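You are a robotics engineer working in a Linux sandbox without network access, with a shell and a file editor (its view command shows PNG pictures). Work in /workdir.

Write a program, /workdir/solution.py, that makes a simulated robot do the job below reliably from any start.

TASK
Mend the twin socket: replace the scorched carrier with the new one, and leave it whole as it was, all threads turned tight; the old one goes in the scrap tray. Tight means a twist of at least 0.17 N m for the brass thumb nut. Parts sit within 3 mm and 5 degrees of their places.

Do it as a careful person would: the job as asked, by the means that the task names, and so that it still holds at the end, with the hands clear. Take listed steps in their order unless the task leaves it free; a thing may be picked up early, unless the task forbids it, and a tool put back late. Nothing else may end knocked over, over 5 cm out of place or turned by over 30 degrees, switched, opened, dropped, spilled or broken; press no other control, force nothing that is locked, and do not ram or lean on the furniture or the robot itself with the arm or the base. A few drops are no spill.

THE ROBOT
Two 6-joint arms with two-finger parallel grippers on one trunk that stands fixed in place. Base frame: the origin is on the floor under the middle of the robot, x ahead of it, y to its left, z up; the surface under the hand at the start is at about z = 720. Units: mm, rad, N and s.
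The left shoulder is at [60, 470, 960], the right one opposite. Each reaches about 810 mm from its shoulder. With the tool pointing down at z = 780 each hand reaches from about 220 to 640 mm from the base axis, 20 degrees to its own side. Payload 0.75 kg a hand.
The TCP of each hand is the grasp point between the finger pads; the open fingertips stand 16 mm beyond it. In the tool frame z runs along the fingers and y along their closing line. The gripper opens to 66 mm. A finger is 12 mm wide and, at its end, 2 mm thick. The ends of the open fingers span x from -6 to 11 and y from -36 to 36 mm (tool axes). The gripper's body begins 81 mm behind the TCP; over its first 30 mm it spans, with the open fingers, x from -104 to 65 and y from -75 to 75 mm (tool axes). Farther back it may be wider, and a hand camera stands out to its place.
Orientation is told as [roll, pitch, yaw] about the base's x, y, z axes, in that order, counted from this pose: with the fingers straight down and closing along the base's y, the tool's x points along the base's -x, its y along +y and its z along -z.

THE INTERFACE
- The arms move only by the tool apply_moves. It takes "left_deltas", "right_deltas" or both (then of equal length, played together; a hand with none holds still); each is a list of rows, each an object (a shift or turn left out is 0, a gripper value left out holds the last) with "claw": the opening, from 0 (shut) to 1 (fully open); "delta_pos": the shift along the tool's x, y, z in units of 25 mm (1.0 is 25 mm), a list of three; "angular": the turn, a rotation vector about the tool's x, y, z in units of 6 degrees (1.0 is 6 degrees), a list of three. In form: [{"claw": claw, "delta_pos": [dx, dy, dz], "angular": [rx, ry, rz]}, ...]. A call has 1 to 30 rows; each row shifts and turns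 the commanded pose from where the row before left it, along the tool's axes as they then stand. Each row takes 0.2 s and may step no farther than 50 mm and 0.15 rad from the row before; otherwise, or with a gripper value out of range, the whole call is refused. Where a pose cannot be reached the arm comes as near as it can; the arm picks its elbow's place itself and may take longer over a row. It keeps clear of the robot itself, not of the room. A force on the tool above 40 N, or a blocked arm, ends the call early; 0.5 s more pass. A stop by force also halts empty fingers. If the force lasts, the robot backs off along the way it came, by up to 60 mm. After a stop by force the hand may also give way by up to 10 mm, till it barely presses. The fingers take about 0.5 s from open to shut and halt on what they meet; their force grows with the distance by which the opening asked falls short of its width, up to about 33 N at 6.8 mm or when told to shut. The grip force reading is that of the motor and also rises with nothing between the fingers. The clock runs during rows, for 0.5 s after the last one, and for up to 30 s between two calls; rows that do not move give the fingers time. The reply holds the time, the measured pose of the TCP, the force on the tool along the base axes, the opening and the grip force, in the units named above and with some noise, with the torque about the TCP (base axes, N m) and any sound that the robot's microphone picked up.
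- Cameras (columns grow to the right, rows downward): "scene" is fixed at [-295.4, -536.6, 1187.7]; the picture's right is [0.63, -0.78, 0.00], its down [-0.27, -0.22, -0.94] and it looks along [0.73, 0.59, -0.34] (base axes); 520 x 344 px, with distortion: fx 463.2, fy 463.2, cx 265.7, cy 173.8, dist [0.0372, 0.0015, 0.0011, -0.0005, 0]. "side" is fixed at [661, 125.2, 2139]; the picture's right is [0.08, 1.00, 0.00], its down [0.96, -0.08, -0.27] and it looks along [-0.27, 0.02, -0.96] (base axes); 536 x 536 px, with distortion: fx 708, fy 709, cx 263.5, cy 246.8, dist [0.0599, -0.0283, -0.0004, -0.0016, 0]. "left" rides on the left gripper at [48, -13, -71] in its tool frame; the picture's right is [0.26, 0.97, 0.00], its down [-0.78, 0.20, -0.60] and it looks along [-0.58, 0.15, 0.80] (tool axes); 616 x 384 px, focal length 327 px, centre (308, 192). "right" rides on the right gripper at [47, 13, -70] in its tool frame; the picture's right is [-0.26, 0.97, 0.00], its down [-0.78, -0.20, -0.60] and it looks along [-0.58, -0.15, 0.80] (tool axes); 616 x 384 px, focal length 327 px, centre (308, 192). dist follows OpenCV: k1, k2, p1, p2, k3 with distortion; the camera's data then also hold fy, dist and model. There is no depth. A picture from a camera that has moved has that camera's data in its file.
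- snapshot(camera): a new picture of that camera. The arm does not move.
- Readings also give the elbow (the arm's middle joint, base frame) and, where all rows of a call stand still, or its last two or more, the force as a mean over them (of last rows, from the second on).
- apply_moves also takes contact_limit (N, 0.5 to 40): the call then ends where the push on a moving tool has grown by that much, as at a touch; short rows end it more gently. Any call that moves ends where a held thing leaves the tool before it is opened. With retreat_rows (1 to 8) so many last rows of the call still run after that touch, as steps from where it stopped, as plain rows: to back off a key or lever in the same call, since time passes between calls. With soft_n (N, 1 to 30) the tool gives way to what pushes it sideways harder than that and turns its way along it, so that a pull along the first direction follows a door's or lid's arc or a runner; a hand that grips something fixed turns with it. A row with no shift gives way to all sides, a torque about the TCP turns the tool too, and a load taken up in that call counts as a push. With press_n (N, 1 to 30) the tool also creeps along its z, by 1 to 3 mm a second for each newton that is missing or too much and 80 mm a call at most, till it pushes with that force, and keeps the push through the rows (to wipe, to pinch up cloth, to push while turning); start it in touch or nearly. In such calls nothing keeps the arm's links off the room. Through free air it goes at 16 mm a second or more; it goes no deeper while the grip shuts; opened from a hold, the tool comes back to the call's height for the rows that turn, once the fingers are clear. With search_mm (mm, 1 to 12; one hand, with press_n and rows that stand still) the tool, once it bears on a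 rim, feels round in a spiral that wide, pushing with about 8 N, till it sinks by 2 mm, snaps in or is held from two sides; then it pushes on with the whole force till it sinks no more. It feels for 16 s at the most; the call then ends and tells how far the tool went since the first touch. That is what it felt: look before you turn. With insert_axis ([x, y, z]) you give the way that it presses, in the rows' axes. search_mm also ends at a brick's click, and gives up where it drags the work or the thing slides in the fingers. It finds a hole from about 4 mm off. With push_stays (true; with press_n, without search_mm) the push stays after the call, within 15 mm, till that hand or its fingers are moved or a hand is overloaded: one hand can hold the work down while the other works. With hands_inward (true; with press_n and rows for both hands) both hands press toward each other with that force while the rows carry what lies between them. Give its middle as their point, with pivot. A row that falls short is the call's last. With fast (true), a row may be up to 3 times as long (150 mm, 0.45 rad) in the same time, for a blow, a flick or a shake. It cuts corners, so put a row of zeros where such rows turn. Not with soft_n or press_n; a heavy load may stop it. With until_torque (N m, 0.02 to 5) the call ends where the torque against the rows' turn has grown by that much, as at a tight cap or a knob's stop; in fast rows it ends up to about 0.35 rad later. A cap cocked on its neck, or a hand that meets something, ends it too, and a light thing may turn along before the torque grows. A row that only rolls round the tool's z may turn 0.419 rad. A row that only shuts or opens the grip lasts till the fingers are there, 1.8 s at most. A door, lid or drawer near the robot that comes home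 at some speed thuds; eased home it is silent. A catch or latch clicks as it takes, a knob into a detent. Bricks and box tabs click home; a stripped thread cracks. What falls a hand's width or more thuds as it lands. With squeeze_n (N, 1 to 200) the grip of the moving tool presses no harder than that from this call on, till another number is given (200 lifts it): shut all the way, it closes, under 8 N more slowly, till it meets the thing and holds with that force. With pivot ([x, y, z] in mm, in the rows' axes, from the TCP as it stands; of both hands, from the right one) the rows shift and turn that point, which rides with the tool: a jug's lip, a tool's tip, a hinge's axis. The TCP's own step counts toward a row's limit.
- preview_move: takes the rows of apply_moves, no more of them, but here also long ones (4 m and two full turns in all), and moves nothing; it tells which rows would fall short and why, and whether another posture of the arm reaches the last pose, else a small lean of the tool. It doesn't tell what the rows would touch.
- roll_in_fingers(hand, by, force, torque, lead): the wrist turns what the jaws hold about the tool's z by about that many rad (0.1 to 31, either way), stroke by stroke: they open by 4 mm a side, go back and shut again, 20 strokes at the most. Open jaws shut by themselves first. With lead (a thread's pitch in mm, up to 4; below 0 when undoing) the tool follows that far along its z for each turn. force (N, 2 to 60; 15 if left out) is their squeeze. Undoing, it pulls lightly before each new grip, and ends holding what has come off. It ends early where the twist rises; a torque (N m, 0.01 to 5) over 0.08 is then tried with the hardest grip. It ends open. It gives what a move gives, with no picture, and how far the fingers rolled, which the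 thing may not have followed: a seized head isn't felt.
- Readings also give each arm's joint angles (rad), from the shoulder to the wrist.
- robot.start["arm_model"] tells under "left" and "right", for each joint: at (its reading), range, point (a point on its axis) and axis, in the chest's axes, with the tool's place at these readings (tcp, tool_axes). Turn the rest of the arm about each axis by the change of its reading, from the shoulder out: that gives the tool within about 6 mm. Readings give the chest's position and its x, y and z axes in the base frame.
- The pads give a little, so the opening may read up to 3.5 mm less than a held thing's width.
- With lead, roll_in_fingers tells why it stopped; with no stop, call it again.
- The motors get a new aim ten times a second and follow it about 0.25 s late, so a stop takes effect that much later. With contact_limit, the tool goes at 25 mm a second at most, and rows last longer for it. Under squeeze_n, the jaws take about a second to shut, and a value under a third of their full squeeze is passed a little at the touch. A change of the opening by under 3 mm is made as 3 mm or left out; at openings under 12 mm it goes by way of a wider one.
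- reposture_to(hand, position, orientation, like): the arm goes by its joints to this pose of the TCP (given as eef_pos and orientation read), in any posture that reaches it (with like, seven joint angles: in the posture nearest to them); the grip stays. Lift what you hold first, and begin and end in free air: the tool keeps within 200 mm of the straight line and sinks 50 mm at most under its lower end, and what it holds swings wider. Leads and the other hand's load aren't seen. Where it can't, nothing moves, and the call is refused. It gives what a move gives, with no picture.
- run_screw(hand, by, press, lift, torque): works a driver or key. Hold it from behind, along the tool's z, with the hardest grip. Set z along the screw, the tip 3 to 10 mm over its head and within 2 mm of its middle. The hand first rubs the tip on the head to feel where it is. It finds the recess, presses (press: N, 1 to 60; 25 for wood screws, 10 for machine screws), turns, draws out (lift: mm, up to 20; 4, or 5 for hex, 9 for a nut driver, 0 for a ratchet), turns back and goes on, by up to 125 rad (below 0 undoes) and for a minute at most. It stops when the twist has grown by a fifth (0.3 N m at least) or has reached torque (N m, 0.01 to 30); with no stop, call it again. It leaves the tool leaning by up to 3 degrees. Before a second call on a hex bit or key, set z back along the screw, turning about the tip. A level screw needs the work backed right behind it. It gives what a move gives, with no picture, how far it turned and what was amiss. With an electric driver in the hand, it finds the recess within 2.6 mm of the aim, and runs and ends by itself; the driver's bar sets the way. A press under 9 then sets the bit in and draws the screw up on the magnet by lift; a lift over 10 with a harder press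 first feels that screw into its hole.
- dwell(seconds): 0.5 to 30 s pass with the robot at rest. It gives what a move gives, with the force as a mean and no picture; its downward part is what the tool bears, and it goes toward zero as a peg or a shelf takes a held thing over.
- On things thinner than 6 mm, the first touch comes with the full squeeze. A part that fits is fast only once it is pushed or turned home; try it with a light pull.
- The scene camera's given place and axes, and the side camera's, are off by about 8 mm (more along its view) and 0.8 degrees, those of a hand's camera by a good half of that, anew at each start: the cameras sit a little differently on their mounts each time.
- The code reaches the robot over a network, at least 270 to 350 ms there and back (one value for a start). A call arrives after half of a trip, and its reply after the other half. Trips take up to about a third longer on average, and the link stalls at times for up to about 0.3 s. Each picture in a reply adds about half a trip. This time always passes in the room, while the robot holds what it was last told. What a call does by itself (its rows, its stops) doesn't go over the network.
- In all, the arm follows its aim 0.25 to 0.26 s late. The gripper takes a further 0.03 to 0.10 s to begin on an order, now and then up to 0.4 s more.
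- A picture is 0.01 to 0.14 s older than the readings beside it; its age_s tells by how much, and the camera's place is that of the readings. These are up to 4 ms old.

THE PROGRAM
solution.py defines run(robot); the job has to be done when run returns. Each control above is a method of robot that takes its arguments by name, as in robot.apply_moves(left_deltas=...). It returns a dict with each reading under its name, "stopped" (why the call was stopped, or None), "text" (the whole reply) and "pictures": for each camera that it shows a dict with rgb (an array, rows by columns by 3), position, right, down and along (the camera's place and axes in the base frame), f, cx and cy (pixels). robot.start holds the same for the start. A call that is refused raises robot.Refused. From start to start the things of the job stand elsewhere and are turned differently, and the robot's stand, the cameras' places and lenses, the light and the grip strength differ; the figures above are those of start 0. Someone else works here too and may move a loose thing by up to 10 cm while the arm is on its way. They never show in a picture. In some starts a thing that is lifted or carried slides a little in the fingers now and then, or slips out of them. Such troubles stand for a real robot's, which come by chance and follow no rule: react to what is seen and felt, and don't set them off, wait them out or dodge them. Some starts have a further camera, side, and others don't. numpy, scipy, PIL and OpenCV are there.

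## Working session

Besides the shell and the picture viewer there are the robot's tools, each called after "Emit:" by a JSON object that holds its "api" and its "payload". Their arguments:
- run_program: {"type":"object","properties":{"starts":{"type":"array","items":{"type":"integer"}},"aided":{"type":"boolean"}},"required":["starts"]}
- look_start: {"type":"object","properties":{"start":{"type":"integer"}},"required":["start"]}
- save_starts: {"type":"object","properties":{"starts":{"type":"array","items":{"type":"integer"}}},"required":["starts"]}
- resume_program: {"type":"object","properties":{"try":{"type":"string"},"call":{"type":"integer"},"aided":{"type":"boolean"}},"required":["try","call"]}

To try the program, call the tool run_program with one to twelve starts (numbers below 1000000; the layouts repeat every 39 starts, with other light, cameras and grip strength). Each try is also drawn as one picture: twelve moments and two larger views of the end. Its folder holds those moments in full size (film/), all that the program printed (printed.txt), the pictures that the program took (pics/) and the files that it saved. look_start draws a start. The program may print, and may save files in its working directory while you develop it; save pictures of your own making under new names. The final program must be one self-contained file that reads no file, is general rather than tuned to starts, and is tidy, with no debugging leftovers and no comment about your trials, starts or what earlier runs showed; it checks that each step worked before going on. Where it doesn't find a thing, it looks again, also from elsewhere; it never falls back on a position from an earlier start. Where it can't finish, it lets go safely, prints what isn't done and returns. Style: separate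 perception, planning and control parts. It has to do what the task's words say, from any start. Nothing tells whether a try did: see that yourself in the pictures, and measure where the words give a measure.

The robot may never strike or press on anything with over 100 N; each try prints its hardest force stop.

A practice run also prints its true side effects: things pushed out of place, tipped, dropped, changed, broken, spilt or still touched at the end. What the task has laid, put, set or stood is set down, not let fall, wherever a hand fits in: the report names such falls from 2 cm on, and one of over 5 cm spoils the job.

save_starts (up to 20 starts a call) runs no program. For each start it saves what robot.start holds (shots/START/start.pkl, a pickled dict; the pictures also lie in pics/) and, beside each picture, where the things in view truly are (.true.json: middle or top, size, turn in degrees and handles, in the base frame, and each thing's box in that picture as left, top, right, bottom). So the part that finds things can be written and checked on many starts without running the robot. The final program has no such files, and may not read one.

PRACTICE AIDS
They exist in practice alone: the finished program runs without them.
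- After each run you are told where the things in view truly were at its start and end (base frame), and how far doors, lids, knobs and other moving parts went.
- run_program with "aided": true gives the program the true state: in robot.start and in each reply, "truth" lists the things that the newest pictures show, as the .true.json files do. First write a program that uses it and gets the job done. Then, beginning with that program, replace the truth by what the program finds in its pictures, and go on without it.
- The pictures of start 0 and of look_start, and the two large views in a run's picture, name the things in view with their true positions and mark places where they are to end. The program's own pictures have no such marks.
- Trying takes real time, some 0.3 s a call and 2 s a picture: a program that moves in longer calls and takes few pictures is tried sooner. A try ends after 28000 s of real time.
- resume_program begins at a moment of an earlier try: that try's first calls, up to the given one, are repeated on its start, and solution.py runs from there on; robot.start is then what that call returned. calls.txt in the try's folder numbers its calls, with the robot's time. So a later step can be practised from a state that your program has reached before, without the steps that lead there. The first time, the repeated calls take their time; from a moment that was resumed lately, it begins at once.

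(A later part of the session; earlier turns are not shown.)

```bash
cd /workdir; head -c 29000 src/p5*.py
```

```text
# ======================================================================================
# The job
# ======================================================================================

STROKE = 1.5 * np.pi
THREAD_LENGTH, PITCH = 6., 1.
RISE = PITCH * STROKE / (2 * np.pi)
SEATED_TWIST, SLIP_TWIST, FINAL_TWIST = .15, .31, .35  # the wrist's reading includes up to 0.12 N m of its own friction
NUT_STIFFNESS = 1.5  # N m for each rad, at the most
NUDGES = [(0, 0), (0, 0), (0, 1), (0, -1), (1.2, 0), (-1.2, 0)]


def is_tight(twists):
    """Whether a row of readings shows the final twist, or a twist at which the hardest grip begins to slip."""
    return np.mean(twists[-2:]) >= FINAL_TWIST or max(twists) >= max(SLIP_TWIST, twists[-1] + .1)


def between_jaws(local):
    """A part's pose in the tool frame once the jaws have centred it."""
    up, across = unit(local[:3, 2] * [1, 0, 1]), Y * (1 if local[1, 1] >= 0 else -1)
    return pose(local[:3, 3] * [1, 0, 1], np.c_[np.cross(across, up), across, up])


class Handler:
    """Finds, takes and places parts."""

    def __init__(self, robot):
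        self.link = Link(robot)
        self.arms = [Arm(self.link, side) for side in ('left', 'right')]
        self.scene = Scene([arm.eye for arm in self.arms])
        self.planner = Planner(self.scene, self.arms)
        self.working = None

    # ---- moving about

    def withdraw(self, arm):
        rest = pose((280, .9 * arm.kinematics.shoulder[1], 1000), FINGERS_DOWN)
        arm.travel(rest, self.planner.travel_height(arm, rest))

    def go(self, arm, goal):
        if self.working not in (None, arm):
            self.withdraw(self.working)
        self.working = arm
        arm.travel(goal, self.planner.travel_height(arm, goal))

    # ---- looking

    def view_from(self, arm, goal):
        self.go(arm, goal)
        view, load = arm.look(), arm.held
        if load is not None:
            corners = load.corners(load.local)
            view.mask(apply(arm.eye.mount, np.r_[corners, corners + load.local[:3, 2] * load.height]))
        return view

    def sweep(self, missing, dropped=False):
        """Looks over the whole table, from new places each round, till the parts are found; returns the views."""
        views = []
        for middle, yaw in ((20, 0), (-60, .5), (100, -.5)):
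            for arm, x in itertools.product(self.arms, (160, 260, 360, 450)):
                place = level((x, middle + .53 * arm.kinematics.shoulder[1], 1060), yaw)
                views.append(self.view_from(arm, place @ pose(rotation=FINGERS_DOWN)))
            missing = [part for part in missing if not self.scene.search(views, part, self.planner.range, dropped)]
            if not missing:
                return views
        raise DeadEnd(f'the {missing[0].name} was not found')

    def survey(self):
        """Finds the socket, the tray and the new carrier, and maps the table around them."""
        scene = self.scene
        for arm in sorted(self.arms, key=lambda arm: abs(arm.T[1, 3])):
            self.withdraw(arm)
        views = self.sweep([scene.block, scene.tray, scene.new])
        for arm in self.arms[::-1]:
            views.append(self.view_from(arm, self.planner.viewpoint(arm, scene.block.T[:3, 3], 950)))
            scene.track(views[-1], scene.block) or scene.search(views[-1:], scene.block, self.planner.range)
        self.planner.map_table(views)

    def find(self, arm, part, dropped=False):
        """Looks round the place where a part was last, ever wider, till it shows."""
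        views, place = [], part.T[:3, 3]
        near = norm(TableMap.POINTS - place[:2]) < 140
        for height, shifts in ((930, [(0, 0)]), (980, [(-80, 0), (30, 80), (30, -80)]), (1050, [(-120, 130), (-120, -130), (60, 0)])):
            views += [self.view_from(arm, self.planner.viewpoint(arm, place + np.r_[shift, 0], height)) for shift in shifts]
            if self.scene.search(views, part, near, dropped or part.attitude is not None):
                break
        else:
            self.sweep([part], dropped=True)
        if isinstance(part, SmallPart):
            self.inspect(part)

    def inspect(self, part):
        """Takes a close look at which way up a small part lies."""
        arm, goal = self.planner.close_viewpoint(part)
        self.scene.identify(self.view_from(arm, goal), part)

    def observe(self, arm, part):
        """Takes a picture and corrects the poses of the hand's load, the part and what the part rides on."""
        view, root, before = arm.look(), part.root, part.root.T
        if arm.held is not None:
            self.check_load(arm, view)
        if not self.scene.track(view, root):
            self.find(arm, root)
            raise Trouble(f'the {root.name} was not where it had been')
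        if norm(gap(before, root.T) * [1, 1, 1, 0, 0, 100]) > 30:
            raise Trouble(f'the {root.name} has moved')
        return view

    def check_grip(self, arm):
        """Notices an empty hand, and finds what it has lost."""
        part = arm.held
        if part is not None and arm.width < part.size[1] - 4:
            arm.held = None
            self.scene.lay(part, on_table(part.T), spread(30, 1, 1, 30))
            arm.grip(FULL_OPENING)
            self.find(arm, part, dropped=True)
            raise Trouble(f'the {part.name} has slipped out')

    def check_load(self, arm, view):
        """Measures how the held part sits in the fingers."""
        self.check_grip(arm)
        part = arm.held
        part.local = between_jaws(part.local)
        if len(self.scene.family(part)) > 1 or part.shows_well:
            if not self.scene.measure(view, part, spread((2, .6), 2, (1, 3), 1)):
                self.scene.measure(view, part, spread((6, .6), 5, (1, 12), 1))

    # ---- taking

    def reach_for(self, arm, part, grasp):
        """Brings the open fingers round a part."""
        above = UP * (part.size[2] - part.tip_height + 5)
        self.go(arm, shifted(part.T @ grasp, above + UP * 30))
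        arm.grip(part.opening)
        self.observe(arm, part)
        arm.goto(shifted(part.T @ grasp, above), across=1.5)
        self.observe(arm, part)
        arm.goto(shifted(part.T @ grasp, above), across=.7)
        if arm.lower(part.T @ grasp, beyond=0, step=8.) > 4:
            arm.rise(15)
            raise Trouble(f'the fingers did not get round the {part.name}')
        arm.settle(part.T @ grasp, across=.7, upward=.8)

    def shut_on(self, arm, part, squeeze):
        arm.grip(0, squeeze)
        if abs(arm.width - part.size[1] + 1) > 3.5:
            arm.grip(part.opening)
            raise Trouble(f'the fingers did not shut on the {part.name}')

    def lift(self, arm, part):
        """Grips the part that the fingers are round, and draws it straight out of its seat."""
        self.shut_on(arm, part, part.squeeze)
        height = 12 if part.parent is None else part.depth + 8
        if part.parent is not None:
            self.scene.loosen(part.root, spread(1.5, 0, 0, 1))
        part.local, part.parent, arm.held = between_jaws(inverse(arm.T) @ part.T), arm, part
        arm.rise(height, step=3., free=False)
        self.check_load(arm, arm.look())

    def take(self, part, arm, grasp):
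        part.failed_grasps.append(grasp)
        self.reach_for(arm, part, grasp)
        self.lift(arm, part)
        part.failed_grasps.clear()

    def require_reach(self, arm, goal):
        """A load that has slid in the fingers may put the hand's goal out of reach."""
        if self.planner.strain(arm, goal, arm.held) >= OUT_OF_REACH:
            raise Trouble(f'the {arm.held.name} has shifted in the fingers')

    def holder(self, part):
        return next((arm for arm in self.arms if arm.held is part), None)

    # ---- placing

    def let_go(self, arm):
        part = arm.held
        arm.renew_command()
        arm.grip(min(part.size[1] + 15, part.opening))
        arm.held = None
        arm.rise(part.size[2] - part.tip_height + 15, step=5.)

    def set_down(self, arm, place, leeway=6.):
        """Lowers the held part onto a level surface; tells whether that was as low as expected."""
        goal = place @ hold_on_table(arm.held)
        self.require_reach(arm, goal)
        arm.goto(shifted(goal, UP * (leeway + 2)), across=2.5, upward=2.5, yaw=.05)
        return arm.lower(goal, beyond=12) < leeway

    def park(self, part, onward=(), worth=OUT_OF_REACH):
        """Puts a part on a free place of the table, from where it can go on by one of those options."""
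        arm = self.holder(part)
        if arm is None:
            cost, arm, grasp = self.planner.grasp(part)
            if cost >= OUT_OF_REACH and part.parent is self.scene.old:
                return self.park(part.parent)
            if cost >= OUT_OF_REACH:
                raise DeadEnd(f'the {part.name} is out of reach')
            self.take(part, arm, grasp)
        place = self.planner.parking(arm, part, onward, worth)
        self.go(arm, shifted(place @ hold_on_table(part), UP * 20))
        self.check_load(arm, arm.look())
        if not self.set_down(arm, place):
            self.planner.avoid(part, place)
            raise Trouble(f'something is in the way of the {part.name}')
        self.scene.lay(part, on_table(part.T), spread(2, .2, .3, 2))
        self.let_go(arm)
        if part.attitude is None:
            self.observe(arm, part)

    def stand_up(self, part):
        """Turns a fallen part back up, a quarter turn at a time, by a grip that leans one way and is set down leaning the other."""
        def tipping():
            return [option for option in self.planner.options(part) if tips_up(part, option[2])]

        for attempt in range(8):
            if part.attitude == 0 and self.holder(part) is None:
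                part.lie(None)
                self.inspect(part)
            if part.attitude is None:
                return
            if self.holder(part) is None:
                cost, arm, grasp = self.planner.grasp(part, tipping())
                if cost < 20 + 10 * attempt:
                    self.take(part, arm, grasp)
            if self.holder(part) and tips_up(part, inverse(part.local)):
                part.local = part.local @ level((0, 0, 0), np.pi * (part.local[2, 0] > 0))
                part.lie(part.attitude - 1)
            self.park(part, tipping(), 40)
        raise DeadEnd(f'the {part.name} cannot be stood up')

    def fetch(self, part, onto, seats):
        """Gets a part into a hand that can bring it to one of the seats, by way of the table if need be."""
        self.stand_up(part)
        goals = [onto.T @ seat for seat in seats]
        for attempt in range(4):
            options = self.planner.options(part, onto, goals)
            if options[0][0] >= OUT_OF_REACH:
                break
            if self.holder(part) is None:
                cost, arm, grasp = self.planner.grasp(part, options)
                if cost < min(OUT_OF_REACH, options[0][0] + self.planner.grasp(part)[0] + 10 * 3 ** attempt):
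                    self.take(part, arm, grasp)
            arm = self.holder(part)
            if arm and part.held_well and self.planner.strain(arm, np.array(goals) @ inverse(part.local), part).min() < OUT_OF_REACH:
                return arm
            self.park(part, options)
        raise DeadEnd(f'no hand can bring the {part.name} to the {onto.name}')

    def look_past(self, arm, onto, seat):
        """Looks at a seat from beside it, where the load hides less."""
        part = arm.held
        above = shifted(onto.T @ seat @ inverse(part.local), UP * (part.depth + 12))
        self.go(arm, self.planner.beside(arm, above, onto.T[:3, 1] * part.aside))
        self.observe(arm, onto)
        arm.line(shifted(onto.T @ seat @ inverse(part.local), UP * (part.depth + 10)), 12.)

    def aim(self, arm, onto, seat):
        """Holds the load just over its seat, looking and correcting in turn; returns the tool's goal."""
        part = arm.held
        for _ in range(0 if part is self.scene.cover else 3):
            view = self.observe(arm, onto)
            if onto.parent is not None:
                self.scene.measure(view, onto, spread(.6, .2, .2, 1))
            self.require_reach(arm, onto.T @ seat @ inverse(part.local))
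            above = arm.poised(shifted(onto.T @ seat @ inverse(part.local), UP * part.depth), 3.5)
            if norm(gap(arm.T, above) * [1, 1, .3, 30, 30, 30]) < 2.5:
                break
            arm.goto(above, across=1.)
        return onto.T @ seat @ inverse(part.local)

    def pass_rim(self, arm, rim):
        """Works the load past a rim that may hold it up with the tool at that pose; tells whether it is past."""
        arm.goto(arm.poised(rim, 3.5), across=.5, yaw=.008)
        arm.dip(arm.T[2, 3] - rim[2, 3] + 4.5)
        caught = max(arm.T[2, 3], rim[2, 3] - .2)
        for radii in ((.6, 2.), (2., 3.4)):
            if arm.T[2, 3] > caught - 1.8:
                arm.stir(rim, *radii)
        return arm.T[2, 3] <= caught - 1.8

    def sink_home(self, arm, goal):
        """Lowers the load the rest of the way, stirring it if an end stays up; tells whether it is home."""
        slack = arm.held.slack
        arm.lower(at_height(arm.T, goal[2, 3]), beyond=4)
        for radii in ((.6, 2.), (1.5, 3.)):
            if arm.T[2, 3] > goal[2, 3] + slack / 2:
                arm.stir(goal, *radii)
        return arm.T[2, 3] < goal[2, 3] + slack

    def insert(self, arm, onto, seats):
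        """Sets the held part into its seat and lets go."""
        part = arm.held
        seat = self.planner.seat(arm, part, onto, seats)
        self.go(arm, shifted(onto.T @ seat @ inverse(part.local), UP * (part.depth + 15)))
        for nudge in NUDGES:
            if part.aside:
                self.look_past(arm, onto, seat)
            goal = self.aim(arm, onto, shifted(seat, np.r_[nudge, 0]))
            self.scene.loosen(onto.root, spread(1, 0, 0, .5))
            if all(self.pass_rim(arm, shifted(goal, UP * rim)) for rim in part.rims) and self.sink_home(arm, goal):
                part.parent, part.local = onto, seat
                self.let_go(arm)
                return seat
            arm.rise(goal[2, 3] + part.depth + 6 - arm.T[2, 3], step=4., free=False)
            if not part.held_well:
                break
        raise Trouble(f'the {part.name} did not go in')

    def fit(self, part, onto, seats):
        """Brings a part into its seat, and checks that it sits there."""
        arm = self.fetch(part, onto, seats)
        seat = self.insert(arm, onto, seats)
        if not self.scene.measure(self.observe(arm, onto), part, spread(1.5, 3, 4, 2)):
            raise Trouble(f'the {part.name} does not show in its seat')
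        miss = offset(seat, part.local)
        if norm(miss[:3]) > 2.5 or norm(miss[3:]) > max(.07, 3 / part.size[0]):
            raise Trouble(f'the {part.name} is not right in its seat')
        part.local = level(part.local[:3, 3] * [1, 1, 0] + seat[2, 3] * UP, yaw_of(part.local))


class Job(Handler):
    """The steps of the repair."""

    def __init__(self, robot):
        super().__init__(robot)
        self.pushed = np.zeros(6)

    def steps(self):
        scene = self.scene
        both_ways = [scene.old.seat, scene.old.seat @ level((0, 0, 0), np.pi)]
        return ([('find the parts', self.survey), ('bring the socket within reach', self.slide_near)]
                + [('take off a thumb nut', partial(self.unscrew, nut)) for nut in scene.nuts]
                + [('take off the cover', partial(self.park, scene.cover)),
                   ('take out the scorched carrier', self.take_out),
                   ('seat the new carrier', partial(self.fit, scene.new, scene.block, both_ways))]
                + [('move a contact bar', partial(self.move_bar, bar)) for bar in scene.bars]
                + [('put the scorched carrier in the tray', self.scrap),
                   ('put the cover on', partial(self.fit, scene.cover, scene.block, [scene.cover.seat]))]
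                + [('screw a thumb nut on', partial(self.screw_on, nut)) for nut in scene.nuts]
                + [('slide the socket back', self.slide_back)])

    # ---- carriers and bars

    def take_out(self):
        """Puts the scorched carrier down, if possible where the hand that reaches the tray can take it."""
        old, tray = self.scene.old, self.scene.tray
        self.park(old, self.planner.options(old, tray, [tray.T @ seat for seat in tray.seats]), 6)

    def move_bar(self, bar):
        """The bar gets the same place in the socket as it had."""
        new = self.scene.new
        self.fit(bar, new, [level((0, 0, 0), np.pi * (new.local[0, 0] < 0)) @ bar.seat])

    def scrap(self):
        old, tray = self.scene.old, self.scene.tray
        arm = self.fetch(old, tray, tray.seats)
        seat = self.planner.seat(arm, old, tray, tray.seats)
        self.go(arm, shifted(tray.T @ seat @ inverse(old.local), UP * 75))
        self.observe(arm, tray)
        arm.line(shifted(tray.T @ seat @ inverse(old.local), UP * 40))
        if not self.set_down(arm, tray.T @ seat, leeway=14.):
            raise Trouble('the scorched carrier did not get down into the tray')
        self.scene.lay(old, shifted(on_table(old.T), UP * TRAY_FLOOR), spread(3, 2, 2, 3))
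        self.let_go(arm)
        arm.rise(50, step=20.)
        self.observe(arm, tray)
        if norm(gap(tray.T, old.T)[:2]) > 35:
            raise Trouble('the scorched carrier is not in the tray')
        old.local, old.parent = inverse(tray.T) @ old.T, tray

    # ---- the socket's place

    @contextmanager
    def pushing(self):
        """Adds up how far the hands have moved the socket, so that this can be undone."""
        before = self.scene.block.T
        try:
            yield
        finally:
            self.pushed += gap(before, self.scene.block.T)

    def slide(self, handle, goal):
        """Slides the socket over the table to the goal, by one of its parts; tells whether a hand could do that."""
        block = self.scene.block
        cost, arm, grasp = self.planner.grasp(handle, self.planner.options(handle, block, [goal @ handle.local]))
        if cost >= OUT_OF_REACH or handle.parent is not block:
            return False
        self.reach_for(arm, handle, grasp)
        with self.pushing():
            self.shut_on(arm, handle, HARDEST_GRIP)
            held = inverse(arm.T) @ block.T
            try:
                arm.line(goal @ inverse(held), 4., free=False)
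            finally:
                self.scene.lay(block, on_table(arm.T @ held), spread(5, .2, .2, 8))
            arm.renew_command()
            arm.grip(handle.opening)
            arm.rise(handle.size[2] + 10)
            self.observe(arm, block)
        return True

    def slide_near(self):
        """Slides the socket to where the hands can work on all of it, if it is not there."""
        block = self.scene.block
        for _ in range(3):
            goal = shifted(block.T, self.planner.socket_shift())
            if norm(gap(block.T, goal)) < 1:
                return
            if not self.slide(self.scene.cover, goal):
                for nut in self.scene.nuts:
                    self.slide(nut, shifted(block.T, gap(block.T @ nut.seat, goal @ nut.seat)[:3]))

    def slide_back(self):
        """Slides the socket back to its place, or as far toward it as the hands reach."""
        way = -self.pushed * [1, 1, 0, 0, 0, 1]
        if norm(way[:2]) > 20 or abs(way[5]) > .25:
            slid = any(self.slide(self.scene.cover, stepped(self.scene.block.T, share * way)) for share in (1, .7, .4))
            if not slid and norm(way[:2]) > 50:
                raise DeadEnd('its place is out of reach')

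    # ---- thumb nuts

    def nut_arm(self, nut):
        """The arm that turns this nut."""
        if self.planner.nut_arm(nut)[1] > NUT_REACH + 6:
            self.slide_near()
        arm, distance = self.planner.nut_arm(nut)
        if distance > LONGEST_REACH:
            raise DeadEnd('a thumb nut is out of reach')
        return arm

    def nut_height(self, arm, nut):
        """How far a nut on its stud stands above the cover."""
        with self.pushing():
            view = self.observe(arm, nut)
        if not self.scene.measure(view, nut, spread(.4, 3, .5, .1)):
            raise Trouble('a thumb nut does not show on its stud')
        height = nut.local[2, 3] - nut.seat[2, 3]
        nut.local = shifted(nut.seat, UP * height)
        return height

    def straddle(self, arm, nut, roll):
        """Brings the fingers round a nut on its stud, with the last joint at roll."""
        grasp = pose(UP * (nut.tip_height + FINGERTIP), FINGERS_DOWN)
        self.reach_for(arm, nut, rolled(grasp, roll - arm.kinematics.posture(arm.eye.as_read(nut.T @ grasp))[2]))

    def grip_nut(self, arm, nut, roll):
        """Takes a fresh grip on the nut that the fingers are round."""
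        arm.roll(roll)
        arm.settle(at_height(arm.T, nut.T[2, 3] + nut.tip_height + FINGERTIP), across=1., upward=1.)
        self.shut_on(arm, nut, HARDEST_GRIP)

    def stroke(self, arm, nut, way, **options):
        """Turns a nut up (way 1) or down (way -1) by one stroke; tells whether it came to a stop."""
        self.grip_nut(arm, nut, -way * STROKE / 2)
        stopped = arm.roll(way * STROKE / 2, **options)
        arm.grip(nut.opening)
        height = nut.local[2, 3] - nut.seat[2, 3] + way * RISE
        nut.local = shifted(nut.seat, UP * np.clip(height, 0, THREAD_LENGTH))
        return stopped

    def wrench(self, arm, nut, way):
        """Turns a nut while pressing down, so that the socket does not turn along; tells whether it has come tight.

        Upward it only breaks the nut loose. Downward it goes in ever smaller steps as the twist rises.
        """
        roll, twists = -way * STROKE / 2, [0., 0.]
        self.grip_nut(arm, nut, roll)
        arm.renew_command()
        arm.dip(6)
        if way > 0:
            arm.roll(roll + 1.2, step=.08)
        while way < 0 and roll > -STROKE / 2 and not is_tight(twists) and arm.width > nut.size[1] - 3:
            roll -= np.clip((FINAL_TWIST + .05 - twists[-1]) / NUT_STIFFNESS, .03, .2)
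            arm.roll(roll, step=.1)
            twists.append(arm.twist)
        arm.renew_command()
        arm.grip(nut.opening)
        self.scene.loosen(self.scene.block, spread(2, 0, 0, 3))
        return is_tight(twists)

    def unscrew(self, nut):
        if self.holder(nut) is None and nut.parent is not None:
            arm = self.nut_arm(nut)
            self.straddle(arm, nut, -STROKE / 2)
            for _ in range(5):
                height = self.nut_height(arm, nut)
                if height > THREAD_LENGTH - .6:
                    break
                if height < 1:
                    self.wrench(arm, nut, 1)
                for _ in range(int(np.ceil((THREAD_LENGTH - height) / RISE))):
                    self.stroke(arm, nut, 1)
            else:
                raise Trouble('a thumb nut does not come up')
            self.stroke(arm, nut, 1)
            self.grip_nut(arm, nut, 0)
            self.lift(arm, nut)
        self.park(nut)

    def screw_on(self, nut):
        """Sets a nut on its stud, runs it down the thread and turns it tight."""
        arm = self.nut_arm(nut)
        if nut.parent is not self.scene.block:
            self.fit(nut, self.scene.block, [nut.seat @ level(UP * THREAD_LENGTH, yaw) for yaw in Nut.turns])
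        self.straddle(arm, nut, STROKE / 2)
        for _ in range(10):
            height = self.nut_height(arm, nut)
            free = min(int((height - .45) / RISE), 4)
            strokes = (self.stroke(arm, nut, -1, step=.4 if height - index * RISE > 2.5 else .2, until_torque=SEATED_TWIST)
                       for index in range(free))
            if (any(strokes) or free < 4) and self.wrench(arm, nut, -1):
                if self.nut_height(arm, nut) > 1.8:
                    raise DeadEnd('a thumb nut has jammed above its seat')
                return arm.rise(25)
        raise Trouble('a thumb nut does not come tight')

    # ---- running the steps

    def recover(self):
        """After a mishap, frees a hand that grips something fixed, and looks for what it may have lost."""
        arm = self.working
        if arm is not None and arm.held is None and arm.gripping:
            arm.renew_command()
            arm.grip(min(arm.width + 12, FULL_OPENING))
        elif arm is not None:
            self.check_grip(arm)

    def carry_out(self, step):
        for attempt in range(8):
            try:
                if attempt:
                    self.recover()
                return step()
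            except Trouble as trouble:
                print(f'Trying again: {trouble}.')
        raise DeadEnd('it did not work after several tries')

    def clear_hand(self, arm):
        self.recover()
        if arm.held is not None:
            self.park(arm.held)
        self.withdraw(arm)

    def finish(self):
        """Puts down whatever a hand still holds, and draws both hands back."""
        for arm in self.arms:
            with suppress(DeadEnd):
                self.carry_out(partial(self.clear_hand, arm))


def run(robot):
    job = Job(robot)
    steps = job.steps()
    for index, (name, step) in enumerate(steps):
        try:
            job.carry_out(step)
        except DeadEnd as reason:
            print(f'Cannot {name}: {reason}. Not done: ' + '; '.join(name for name, _ in steps[index:]))
            break
    job.finish()
```

```bash
cd /workdir; tail -c +29001 src/p5*.py
```

```text
(no output)
```

```bash
cd /workdir; ls runs | tail -14; cat tools/tr.sh tools/g.sh tools/tu.sh; for s in 43 68 58 44; do echo == $s; grep -v '^$' runs/033_start$s/printed.txt | tail -n 8 | cut -c1-160; done
```

```text
032_start68
032_start75
033_start43
033_start44
033_start51
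033_start55
033_start57
033_start58
033_start62
033_start67
033_start68
033_start69
033_start73
033_start77
#!/bin/bash
# tr.sh run n-th-trouble-regex before : the lines that lead up to each matching trouble
W=400 tools/g.sh $1 "TROUBLE|lower|measure|track|search|dip|stir|rise|grip|plan park|STOP" | sed -E 's/ q7 [-0-9.]* F \[[^]]*\] Mz [-0-9.]*//; s/eye \[[^]]*\]//; s/TRUE/T/g; s/left \[([-0-9. ]{0,14})[^]]*\]/left \1/' | grep -m ${4:-1} -B ${3:-4} -A ${5:-0} -E "TROUBLE.*$2" | cut -c1-${W:-165}
#!/bin/bash
# g.sh run regex [from to] : compact grep of a trace
awk -v a=${3:-0} -v b=${4:-99999} '$1>=a && $1<=b' /workdir/runs/$1*/trace.txt | grep -E "$2" | sed -E 's/ +/ /g; s/\[ /[/g; s/ \]/]/g; s/^ ?([0-9]+) [0-9.]+ /\1 /; s/-0\. /0 /g; s/\. / /g; s/\.\]/]/g' | cut -c1-${W:-220}
#!/bin/bash
# tu.sh run [from to] : the course of a recovery
W=400 tools/g.sh $1 "${R:-TROUBLE|identify|attitudes|search|>stand_up|>park|>fit|plan grasp|lower|STOP|FAIL|rise 12}" $2 $3 | sed -E 's/ q7 [-0-9.]* F \[[^]]*\] Mz [-0-9.]*//; s/eye \[[^]]*\]//; s/TRUE/T/g; s/contact bar/bar/; s/thumb nut/nut/; s/left \[([-0-9.]* [-0-9.]* [-0-9.]*)[^]]*\]/left \1/; s/(identify|search) ([a-z]* ok) [^ ]* d \[[^]]*\]/\1 \2/' | cut -c1-${W:-140}
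== 43
Trying again: something is in the way of the cover.
calls 830 pics 100 real 1785 cpu 43
== 68
Trying again: the scorched carrier has shifted in the fingers.
Trying again: the new carrier is not right in its seat.
calls 892 pics 104 real 1906 cpu 47
== 58
Trying again: the thumb nut does not show in its seat.
calls 874 pics 95 real 1737 cpu 42
== 44
Trying again: the fingers did not get round the scorched carrier.
Trying again: the fingers did not shut on the scorched carrier.
calls 881 pics 96 real 1762 cpu 42
```

```bash
cd /workdir; cat dev/hooks.py | head -220; ls runs/033_start43 | head -30
```

```text
"""Development hooks: trace, overlays, checkpoints."""
import sys, pickle, time, functools, traceback, importlib.util
import numpy as np, cv2
np.set_printoptions(precision=1, suppress=True, linewidth=220)
def load(path):
    spec = importlib.util.spec_from_file_location('mend', path); M = importlib.util.module_from_spec(spec)
    sys.modules['mend'] = M; spec.loader.exec_module(M); return M
class S: n = 0; depth = 0; link = None; view = None; pic = 0; job = None; fits = []; step = 0; t0 = time.time(); first = 0
CALIBRATE = False
NAMES = {'socket': 'socket block', 'cover': 'socket cover', 'thumb nut': 'brass thumb nut'}
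def tr(*a):
    t = S.link.readings['time_s'] if S.link else 0
    with open('trace.txt', 'a') as f: print('%4d %6.1f' % (S.n, t), ' ' * S.depth, *a, file=f)
def truth(part):
    ts = [t for t in S.link.readings.get('truth', []) if t['name'] == NAMES.get(part.name, part.name) and 'centre' in t]
    if not ts or part.root.local is None: return ''
    T = part.T; c = T[:3, 3] + T[:3, 2] * (37 if part.name == 'socket' else part.size[2] / 2)
    if part.attitude is not None: T = T @ part.frame
    t = min(ts, key=lambda t: np.linalg.norm(c - t['centre']))
    dy = (np.degrees(np.arctan2(T[1, 0], T[0, 0])) - t['yaw'] + 90) % 180 - 90
    if part.attitude is not None or t['tilt'] > 30: return 'A%s TRUE %s y%d t%d err %s %.1f' % (part.attitude, [int(v) for v in t['centre']], t['yaw'], t['tilt'], c - t['centre'], dy)
    return 'TRUE %s y%d t%d err %s %.1f' % ([int(v) for v in t['centre']], t['yaw'], t['tilt'], c - t['centre'], dy)
def fmt(a):
    if isinstance(a, np.ndarray): return str(a[:3, 3] if a.shape == (4, 4) else a) if a.size <= 16 else '..'
    if isinstance(a, (float, np.floating)): return '%.2f' % a
    if isinstance(a, (list, tuple)): return '[..]' if len(a) > 3 else '(' + ','.join(map(fmt, a)) + ')'
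    return getattr(a, 'side', None) or getattr(a, 'name', None) or (str(a) if isinstance(a, (int, str, bool, np.bool_, type(None))) else type(a).__name__)
def state(arm):
    r = arm.reading
    return '%s at %s q7 %.2f F %s Mz %.2f w %.1f' % (arm.side[0], arm.T[:3, 3], r('joint angles')[6], np.array(r('ft_force')), r('moment')[2], arm.width)
def flush():
    if S.view is None: return
    v = S.view; im = cv2.resize(v.rgb.astype(np.uint8), None, fx=1.5, fy=1.5, interpolation=cv2.INTER_CUBIC); lab = v.label
    for name, f in S.fits:
        lab += ' %s %.2f' % (name[:9], f.share)
        if not f.count: continue
        for uv, h in zip(v.project(f.outline.points @ f.T[:3, :3].T + f.T[:3, 3]), f.hit):
            x, y = ((uv + .5) * 1.5).astype(int); im[max(y, 0):max(y + 2, 0), max(x, 0):max(x + 2, 0)] = (0, 200, 255) if h > .4 else (255, 0, 255)
    cv2.putText(im, lab[:90], (4, 566), 0, .6, (255, 255, 0), 2)
    cv2.imwrite('v%03d.jpg' % v.index, im[..., ::-1], [1, 88])
def install(M):
    call0 = M.Link.call
    def call(self, control, **k):
        S.link = self; r = call0(self, control, **k); S.n += 1
        with open('log.pkl', 'ab') as f: pickle.dump((S.n, control, k, {a: b for a, b in r.items() if a != 'pictures'}), f)
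        if r.get('stopped'): tr('STOP', r['stopped'])
        for l in r['text'].split('\n'):
            if 'sound' in l or 'heard' in l: tr('SOUND', l)
        return r
    M.Link.call = call
    M.Link.__getstate__ = lambda self: {'readings': None}
    look0 = M.Arm.look
    def look(self):
        flush(); v = look0(self); S.pic += 1; v.index = S.pic; v.label = '%d c%d' % (S.pic, S.n); S.view = v; S.fits = []
        tr('look', S.pic, state(self))
        with open('views.pkl', 'ab') as f: pickle.dump((S.pic, S.n, self.side, {k: x for k, x in S.link.readings.items() if k != 'pictures'}, v.stated, v.focal, v.rgb.astype(np.uint8), pickle.dumps(S.job)), f)
        return v
    M.Arm.look = look
    locate0 = M.locate
    def locate(view, *a, **k):
        f = locate0(view, *a, **k); S.all = getattr(S, 'all', [])[-11:] + [f]; S.last = f; S.lastview = view; return f
    M.locate = locate
    def seeing(name):
        f0 = getattr(M.Scene, name)
        def f(self, view, part, *a, **k):
            before = part.local; S.last = None; t = time.time()
            ok = f0(self, view, part, *a, **k)
            fit = S.last
            if fit is not None and name not in ('search', 'identify') and S.lastview is S.view: S.fits.append((part.name, fit)); flush()
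            if name == 'identify': tr('attitudes', *['%s:%s' % (t, ','.join('%.0f' % max(f.score - .2 * f.count, 0) if f.count else '-' for f in S.all[4 * i:4 * i + 4])) for i, t in enumerate(part.attitudes)])
            d = '' if before is None or part.local is None else np.array(M.offset(before, part.local) * [1, 1, 1, 57.3, 57.3, 57.3])
            eye = getattr(view, 'eye', None)
            e = 'eye %s' % (M.gap(np.eye(4), eye.local) * [1, 1, 1, 57.3, 57.3, 57.3]) if name == 'track' else 'local %s' % (M.gap(np.eye(4), part.local)[:3]) if part.local is not None else ''
            tr(name, part.name, 'ok' if ok else 'FAIL', '%.2f/%d' % (fit.share, fit.count) if fit else '', 'd', d, e, truth(part))
            return ok
        setattr(M.Scene, name, f)
    for n in ('track', 'measure', 'search', 'identify'): seeing(n)
    def traced(cls, name, after=None, enter=True):
        f0 = getattr(cls, name)
        @functools.wraps(f0)
        def f(self, *a, **k):
            n0 = S.n
            if enter: tr('>' + name, *map(fmt, a))
            S.depth += 1
            try: r = f0(self, *a, **k)
            finally: S.depth -= 1
            if after: after(self, a, k, r, S.n - n0)
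            return r
        setattr(cls, name, f)
    for cls in (M.Handler, M.Job):
        for n, v in list(vars(cls).items()):
            if callable(v) and not isinstance(v, staticmethod) and not n.startswith('_') and n not in ('steps', 'holder', 'observe', 'check_load', 'carry_out', 'go', 'grip_nut', 'shut_on', 'take', 'check_grip', 'stroke', 'pushing'): traced(cls, n)
    def held(arm): return truth(arm.held) if arm.held is not None else ''
    traced(M.Arm, 'settle', lambda s, a, k, r, n: n and tr('settle', n, 'left', M.gap(s.T, a[0]) * [1, 1, 1, 1e3, 1e3, 1e3]), False)
    traced(M.Arm, 'lower', lambda s, a, k, r, n: tr('lower', n, 'left', -M.gap(s.T, a[0]) * [1, 1, 1, 1e3, 1e3, 1e3], state(s), held(s)), False)
    traced(M.Arm, 'travel', lambda s, a, k, r, n: tr('travel', n, 'h %.0f' % a[1], 'left', M.gap(s.T, a[0])[:3], 'posture', np.array(s.kinematics.posture(s.read)), state(s)), False)
    traced(M.Arm, 'grip', lambda s, a, k, r, n: tr('grip', a[0], state(s)), False)
    traced(M.Arm, 'rise', lambda s, a, k, r, n: tr('rise %.0f' % a[0], state(s), held(s)), False)
    traced(M.Job, 'stroke', lambda s, a, k, r, n: tr('stroke', n, r, state(a[0]), truth(a[1])[:28], truth(S.job.scene.block)[:28]), False)
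    traced(M.Job, 'wrench', lambda s, a, k, r, n: tr('wrenched', n, '%.2f' % r, truth(a[1])[:28], truth(S.job.scene.block)[:28]), False)
    def rel(arm):
        if arm.held is None or not hasattr(S, 'seat'): return ''
        return M.offset(S.onto.T @ S.seat, arm.held.T) * [1, 1, 1, 57, 57, 57]
    aim0 = M.Handler.aim
    def aim(self, arm, onto, seat): S.onto, S.seat = onto, seat; return aim0(self, arm, onto, seat)
    M.Handler.aim = aim
    traced(M.Arm, 'dip', lambda s, a, k, r, n: s.held and tr('dip', rel(s), 'Fz %.0f' % s.reading('ft_force')[2], held(s)[:30]), False)
    traced(M.Arm, 'stir', lambda s, a, k, r, n: tr('stir', rel(s), 'Fz %.0f' % s.reading('ft_force')[2], held(s)[:30], truth(S.job.scene.block)[:24]), False)
    letgo0 = M.Handler.let_go
    def let_go(self, arm):
        part = arm.held
        if part.parent is not None and part.parent is not self.scene.tray and CALIBRATE:
            saved = pickle.dumps((self.scene.doubt, [b.local for b in self.scene.bodies], arm.eye.last_read)); parent, seat = part.parent, part.local
            part.parent, part.local = arm, S.local; tr('seated by aim', part.name, rel(arm), held(arm)[:30])
            view = arm.look(); self.check_load(arm, view); self.scene.track(view, parent.root); tr('seated by look', part.name, rel(arm))
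            self.scene.doubt, locs, arm.eye.last_read = pickle.loads(saved); part.parent = parent
            for b, l in zip(self.scene.bodies, locs): b.local = l
        return letgo0(self, arm)
    M.Handler.let_go = let_go
    rim0 = M.Handler.pass_rim
    def pass_rim(self, arm, rim): S.local = arm.held.local; return rim0(self, arm, rim)
    M.Handler.pass_rim = pass_rim
    for n in ('grasp', 'parking', 'socket_shift'): traced(M.Planner, n, lambda s, a, k, r, c, n=n: tr('plan', n, fmt(r), 'lean %.0f' % np.degrees(np.arccos(-r[2][2, 2])) if n == 'grasp' else ''), False)
    init0 = M.Job.__init__
    def init(self, robot):
        init0(self, robot); S.job = self; S.link = self.link
    M.Job.__init__ = init
    carry0 = M.Job.carry_out
    def carry(self, step):
        pickle.dump((self, S.n, S.step, S.pic), open('ck%02d.pkl' % S.step, 'wb'))
        tr('=== STEP', S.step, 'call', S.n, 'real %.0f cpu %.0f' % (time.time() - S.t0, time.process_time())); S.step += 1
        return carry0(self, step)
    M.Job.carry_out = carry
    T0 = M.Trouble.__init__
    def tinit(self, *a): T0(self, *a); tr('!!! TROUBLE', *a)
    M.Trouble.__init__ = tinit
def restore(robot, path):
    if '/v' in path:
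        run, rest = path.split('/v'); pic, S.step = map(int, rest.split(':'))
        with open('/workdir/runs/' + run + '/views.pkl', 'rb') as f:
            while True:
                row = pickle.load(f)
                if row[0] == pic: break
        job, S.n, S.pic = pickle.loads(row[-1]), row[1], pic
    else: job, S.n, S.step, S.pic = pickle.load(open('/workdir/runs/' + path + '.pkl', 'rb'))
    job.link.robot, job.link.readings = robot, robot.start; S.job, S.link = job, job.link
    if not hasattr(job.planner, 'relief'):
        M = sys.modules['mend']; rows = []
        with open('/workdir/runs/' + path.split('/')[0] + '/views.pkl', 'rb') as f: rows = [pickle.load(f) for _ in range(11)]
        early = pickle.loads(rows[-1][-1]); vs = []
        for i, n, side, r, stated, focal, rgb, _ in rows[:10]:
            vs.append([a for a in early.arms if a.side == side][0].eye.view(dict(rgb=rgb, f=focal, cx=308, cy=192, position=stated[:3, 3], right=stated[:3, 0], down=stated[:3, 1], along=stated[:3, 2]), r[side + '_gripper_width']))
        job.planner = M.Planner(early.scene, job.arms); job.planner.map_table(vs); job.planner.scene = job.scene
    return job
def resume(M, robot, path, last=None):
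    job = restore(robot, path); first = S.step; steps0 = M.Job.steps
    M.Job.steps = lambda self: steps0(self)[first:last]
    cls = M.Job
    def once(robot): M.Job = cls; return job
    M.Job = once
    try: M.run(robot)
    finally: M.Job = cls; flush()

def sabotage(M, drops):
    """practice only: lets the load fall before an insertion; drops = [(name, lean, side tilt, height)] in order"""
    insert0 = M.Handler.insert; drops = list(drops)
    def insert(self, arm, onto, seats):
        part = arm.held
        if drops and part.name == drops[0][0]:
            _, lean, side, height = drops.pop(0); place = self.planner.parking(arm, part)
            tilt = M.pose(M.UP * height, M.turn(np.radians([side, lean, 0])))
            self.go(arm, place @ tilt @ M.inverse(part.local)); arm.grip(66); arm.rise(40); arm.grip(0); self.check_grip(arm)
        return insert0(self, arm, onto, seats)
    M.Handler.insert = insert
calls.txt
ck00.pkl
ck01.pkl
ck02.pkl
ck03.pkl
ck04.pkl
ck05.pkl
ck06.pkl
ck07.pkl
ck08.pkl
ck09.pkl
ck10.pkl
ck11.pkl
ck12.pkl
ck13.pkl
ck14.pkl
ck15.pkl
film
film.png
log.pkl
pics
printed.txt
solution.py
trace.txt
v001.jpg
v002.jpg
v003.jpg
v004.jpg
v005.jpg
v006.jpg
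```

```bash
cd /workdir; echo 43; tools/tr.sh 033_start43 "in the way" 8 1 6; echo 68; tools/tr.sh 033_start68 "shifted" 6 1 4; tools/tr.sh 033_start68 "not right" 12 1 10
```

```text
43
239 lower 3 left 0.2 1 0 3.3 -3 r at [440.5 -114 777.2] w 66.0 
242 grip 0 r at [439.9 -114.8 777.2] w 57.5
243 rise 62 r at [439.4 -114.4 839.5] w 57.5 T [439, -113, 822] y-86 t0 err [0.3 -1.6 0.3] -0.9
244 measure cover ok 0.92/95 d [-0.6 -1.3 0.8 0.3 0.3 -0.4] local [0.8 -1.3 36.4] T [439, -113, 822] y-86 t0 err [1.8 -2.1 1.1] -1.4
244 plan parking [252 84 720] 
245 rise 5 r at [439.5 -114.2 844.5] w 57.5 T [439, -113, 827] y-87 t0 err [1.9 -1.9 1.1] -0.4
249 measure cover ok 0.90/95 d [-0.3 -1 -0.5 0.3 0 -0.6] local [1.1 -1 36.9] T [245, 90, 760] y-87 t1 err [6 -4.9 1.5] -0.7
254 lower 1 left -0.1 0.8 7.9 6 r at [250.7 85.7 764.9] w 57.5 T [246, 90, 747] y-86 t2 err [6 -5.1 0.9] -1.2
254 !!! TROUBLE something is in the way of the cover
254 plan parking [360 -312 720] 
255 rise 81 r at [250.2 84.8 842.7] w 57.5 T [246, 89, 825] y-86 t1 err [5.4 -5.1 0.7] -1.0
259 measure cover ok 0.93/95 d [0.8 -0.5 0.2 0.1 0 -0.3] local [0.3 -0.5 36.8] T [363, -309, 762] y-146 t1 err [-0.9 -1.1 0.9] -0.8
264 lower 4 left 2.8 1.5 0.4 6. r at [362.6 -309.9 757.2] w 57.5 T [363, -309, 740] y-146 t0 err [0 -1.4 0.4] -1.3
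266 grip 66.0 r at [362.3 -309 757] w 66.0
267 rise 35 r at [362 -309.2 792.2] w 66.0 
68
306 grip 0 l at [268.5 117.5 760.8] w 41.7
307 rise 14 l at [267.9 118.4 772.5] w 41.7 T [272, 110, 760] y-90 t0 err [-4.2 8.2 0.2] -1.5
308 measure scorched carrier ok 0.65/252 d [-0.5 -0.3 -0.5 0.3 -0.1 0] local [-0.7 0.3 21.3] T [272, 110, 760] y-90 t0 err [-3.9 7.7 -0.3] -1.4
308 plan parking [372 -24 720] 
309 rise 57 l at [268.4 119.3 828.1] w 41.7 T [271, 111, 816] y-90 t1 err [-2.4 7.7 -0.7] -1.3
312 measure scorched carrier ok 0.72/252 d [0.2 -0.3 0 0.2 0.3 0] local [-0.5 0.3 21.3] T [374, -29, 746] y-91 t0 err [-2.8 6.8 -0.2] -0.3
312 !!! TROUBLE the scorched carrier has shifted in the fingers
312 plan parking [384 -12 720] 
314 rise 12 l at [369.7 -19.9 768.5] w 41.7 T [373, -28, 756] y-91 t1 err [-3.1 7.8 -0.3] -0.2
317 measure scorched carrier ok 0.59/250 d [-0.9 0 -0.3 0 0.3 -0.1] local [-1.4 0 21.6] T [388, -20, 750] y-151 t2 err [-3.9 7.2 -0.6] -0.6
322 lower 3 left 0.5 -0.8 -0.4  l at [385.6 -12.2 741.2] w 41.7 T [388, -20, 729] y-150 t1 err [-3.4 7.1 -0.9] -1.3
366 measure new carrier ok 0.79/175 d [0.2 0.5 -0.2 -0.5 -0.2 -7] local [-6.2 -0.5 18.8] T [272, 108, 758] y-89 t2 err [-2 7.8 -1] -0.6
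366 track socket ok 0.81/70 d [0 0 0 0 0 -0]  T [272, 109, 757] y-90 t0 err [-2.6 8.8 -0] 0.3
368 dip [-0.6 0.2 5.2 -0.3 0 0.2] Fz 10 T [271, 109, 755] y-90 t1 e
369 stir [1 0.6 4.5 0.2 -0.4 -0.3] Fz 8 T [270, 110, 754] y-89 t0 e T [272, 109, 757] y-9
370 stir [-0.8 0.5 2.3 0.1 0.2 -0.2] Fz 8 T [271, 109, 753] y-86 t4 e T [273, 109, 757] y-8
371 lower 1 left 0.2 -0.1 2 -0. l at [269.7 117.9 761.8] w 42.1 T [271, 109, 752] y-86 t5 err [-1.9 7.9 -1.5] -4.2
372 stir [0.4 0.6 2 0.2 -0.2 -0.3] Fz 11 T [271, 110, 752] y-86 t5 e T [273, 109, 757] y-8
373 stir [0.9 0.8 1.6 0.1 -0.4 -0.8] Fz 14 T [271, 111, 752] y-85 t6 e T [273, 109, 757] y-8
375 grip 57.0 l at [269.2 119.3 761.6] w 56.9
376 rise 28 l at [269.3 118.3 790.8] w 56.9 
377 track socket ok 0.55/308 d [0.3 0 0 0 0 1.8]  T [273, 109, 757] y-89 t0 err [-3.6 9.1 -0] 1.0
377 measure new carrier ok 0.89/198 d [1.3 0.9 1.9 2 -4.8 2.1] local [1.3 0.9 21.9] T [271, 111, 752] y-85 t5 err [-2.2 7.7 -1.7] -0.9
377 !!! TROUBLE the new carrier is not right in its seat
378 rise 47 l at [269.7 118.4 838.5] w 56.9 
381 grip 66.0 l at [269.9 118.5 810.2] w 65.9
382 track socket ok 0.74/289 d [0 0 0 0 0 -0.1]  T [273, 109, 757] y-89 t0 err [-3.6 9.2 -0] 0.9
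385 track socket ok 0.73/278 d [0 0 0 0 0 -0]  T [273, 109, 757] y-89 t0 err [-3.6 9.1 -0] 0.9
388 lower 3 left 0.2 -0.2 0.3 1 l at [269.5 117.5 763.3] w 65.9 
389 grip 0 l at [269.7 116.9 761.7] w 41.7
390 rise 14 l at [270.1 116.7 775] w 41.7 T [272, 110, 765] y-86 t5 err [-2.4 8.5 -1.4] -0.2
391 measure new carrier ok 0.87/170 d [-0.7 0 0.2 0.2 -0.1 -0.6] local [0.2 0 19.8] T [272, 110, 765] y-86 t5 err [-2.3 7.8 -1.2] -0.8
392 rise 56 l at [270.3 117.2 830.3] w 41.7 T [271, 110, 821] y-87 t6 err [-1.1 8.3 -1.9] 0.3
396 rise 47 l at [268.9 118.2 826.9] w 41.7 T [271, 110, 817] y-88 t0 err [-2.1 8.4 -1.4] -0.2
```

```bash
cd /workdir; echo 58; tools/tr.sh 033_start58 "does not show" 8 1 12; echo 44; tools/tr.sh 033_start44 "did not get round" 8 1 16
```

```text
58
739 measure thumb nut ok 0.83/47 d [-0.4 0.1 -0.3 0.2 -0.1 0] local [-0.9 -0.1 22.4] T [519, 293, 801] y-180 t1 err [-2.4 7 1.5] -23.0
739 track socket ok 0.81/120 d [0 -0.1 0 0 0 0]  T [541, 237, 757] y-68 t0 err [-3 7.5 0] -0.0
740 dip [0.5 -0.1 4.8 -0.3 -0.3 0.1] Fz 4 T [518, 293, 795] y-180 t1 
742 lower 2 left 0.3 -0.3 2 -2. l at [515.3 300.3 810.6] w 22.1 T [518, 293, 792] y180 t0 err [-2.2 7.1 2.1] -22.9
744 grip 36.0 l at [515.2 300.2 810.7] w 36.2
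745 rise 23 l at [515.2 299.9 835.4] w 36.2 
746 track socket ok 0.72/200 d [0.2 0.1 0 0 0 -0.1]  T [540, 237, 757] y-68 t0 err [-2.1 7.7 0] -0.1
746 measure thumb nut FAIL 0.48/74 d [0 0 0 0 0 0] local [60 0 66] T [518, 293, 792] y180 t0 err [-2.3 7.4 0.1] -23.1
746 !!! TROUBLE the thumb nut does not show in its seat
748 grip 36.0 l at [516.9 300.2 854.1] w 36.2
749 track socket ok 0.88/155 d [0 0 0 0 0 0]  T [540, 237, 757] y-68 t0 err [-2.2 7.7 0] -0.1
752 track socket ok 0.81/144 d [0 0 0 0 0 0]  T [540, 237, 757] y-68 t0 err [-2.2 7.7 0] -0.1
754 lower 2 left -0.2 0.4 0.1 0 l at [515.5 300.8 807.1] w 36.2 
755 track socket ok 0.82/134 d [0 0 0 0 0 0]  T [540, 237, 757] y-68 t0 err [-2.2 7.7 0] -0.1
755 measure thumb nut ok 0.80/74 d [0 0.1 0.1 0 0 0] local [59.9 0 66.1] T [518, 293, 792] y180 t0 err [-2.4 7.3 0.3] -23.1
757 grip 0 l at [516.2 300.5 806.4] w 22.1
759 grip 36.0 l at [515.7 300.6 804.4] w 36.2
763 grip 0 l at [515.8 300.2 805.5] w 22.1
765 grip 36.0 l at [515.9 300.9 805.3] w 36.2
767 grip 0 l at [516.6 301.1 805.4] w 22.1
769 grip 36.0 l at [516.1 300.2 806.2] w 36.2
44
453 track socket ok 0.79/289 d [-1.1 0.7 0 0 0 0.3]  T [440, -36, 757] y-84 t0 err [-1.4 4 -0] 0.8
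453 measure contact bar ok 0.86/60 d [-0.3 0.2 -0.1 0.7 1.2 0.1] local [-0.3 9.7 7.9] T [431, -39, 758] y-84 t0 err [-2.2 4.8 -0.2] 1.5
454 rise 35 r at [427 -37.2 837.5] w 14.0 
458 grip 66.0 r at [294.1 -235.1 787.2] w 65.9
459 track scorched carrier ok 0.66/94 d [-0.2 0.9 0 0 0 -0.4]  
463 track scorched carrier ok 0.63/84 d [0 -0.2 0 0 0 0]  T [290, -242, 728] y63 t0 err [0.8 3.3 0.5] 3.5
471 lower 2 left 1.8 2.6 7.9 4. r at [294.5 -232.1 747.9] w 65.6 
472 rise 15 r at [294 -231.8 762.7] w 65.9 
472 !!! TROUBLE the fingers did not get round the scorched carrier
473 rise 26 r at [293.4 -231.6 787.7] w 65.9 
475 grip 66.0 r at [292 -237 789] w 65.9
476 track scorched carrier ok 0.60/86 d [0 0.1 0 0 0.1 -0.1]  T [290, -242, 728] y63 t0 err [0.9 3.3 0.5] 3.4
479 track scorched carrier ok 0.59/87 d [0 -0.1 0 -0.1 0 0.1]  T [290, -242, 728] y63 t0 err [0.8 3.4 0.5] 3.5
485 lower 3 left 0.3 0.4 -0.1 1 r at [292.3 -237.2 740.5] w 65.9 
488 grip 0 r at [292.3 -236.9 740.7] w 45.4
489 grip 66.0 r at [292 -236.9 740.8] w 65.9
489 !!! TROUBLE the fingers did not shut on the scorched carrier
490 rise 46 r at [292 -235.9 786.8] w 65.9 
492 grip 66.0 r at [291.5 -236.3 788.9] w 65.9
493 track scorched carrier ok 0.65/94 d [-3.9 0.8 0 0 0.1 -7.6]  T [292, -241, 728] y55 t0 err [1.1 5.6 0.5] 3.9
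497 track scorched carrier ok 0.67/94 d [0.2 0 0 0 0 0.1]  T [292, -241, 728] y55 t0 err [1 5.4 0.5] 4.0
501 lower 3 left 0.4 -0.1 0.4 - r at [293.8 -234.2 741] w 65.9 
503 grip 0 r at [293.9 -234.1 741.2] w 43.7
504 rise 12 r at [293.5 -233.8 752] w 43.7 T [295, -238, 740] y67 t1 err [-2 2.7 -0.7] 11.8
506 rise 28 r at [292.4 -235 778.3] w 43.5 T [293, -239, 767] y67 t0 err [-1.2 2.4 -1.4] 11.6
```

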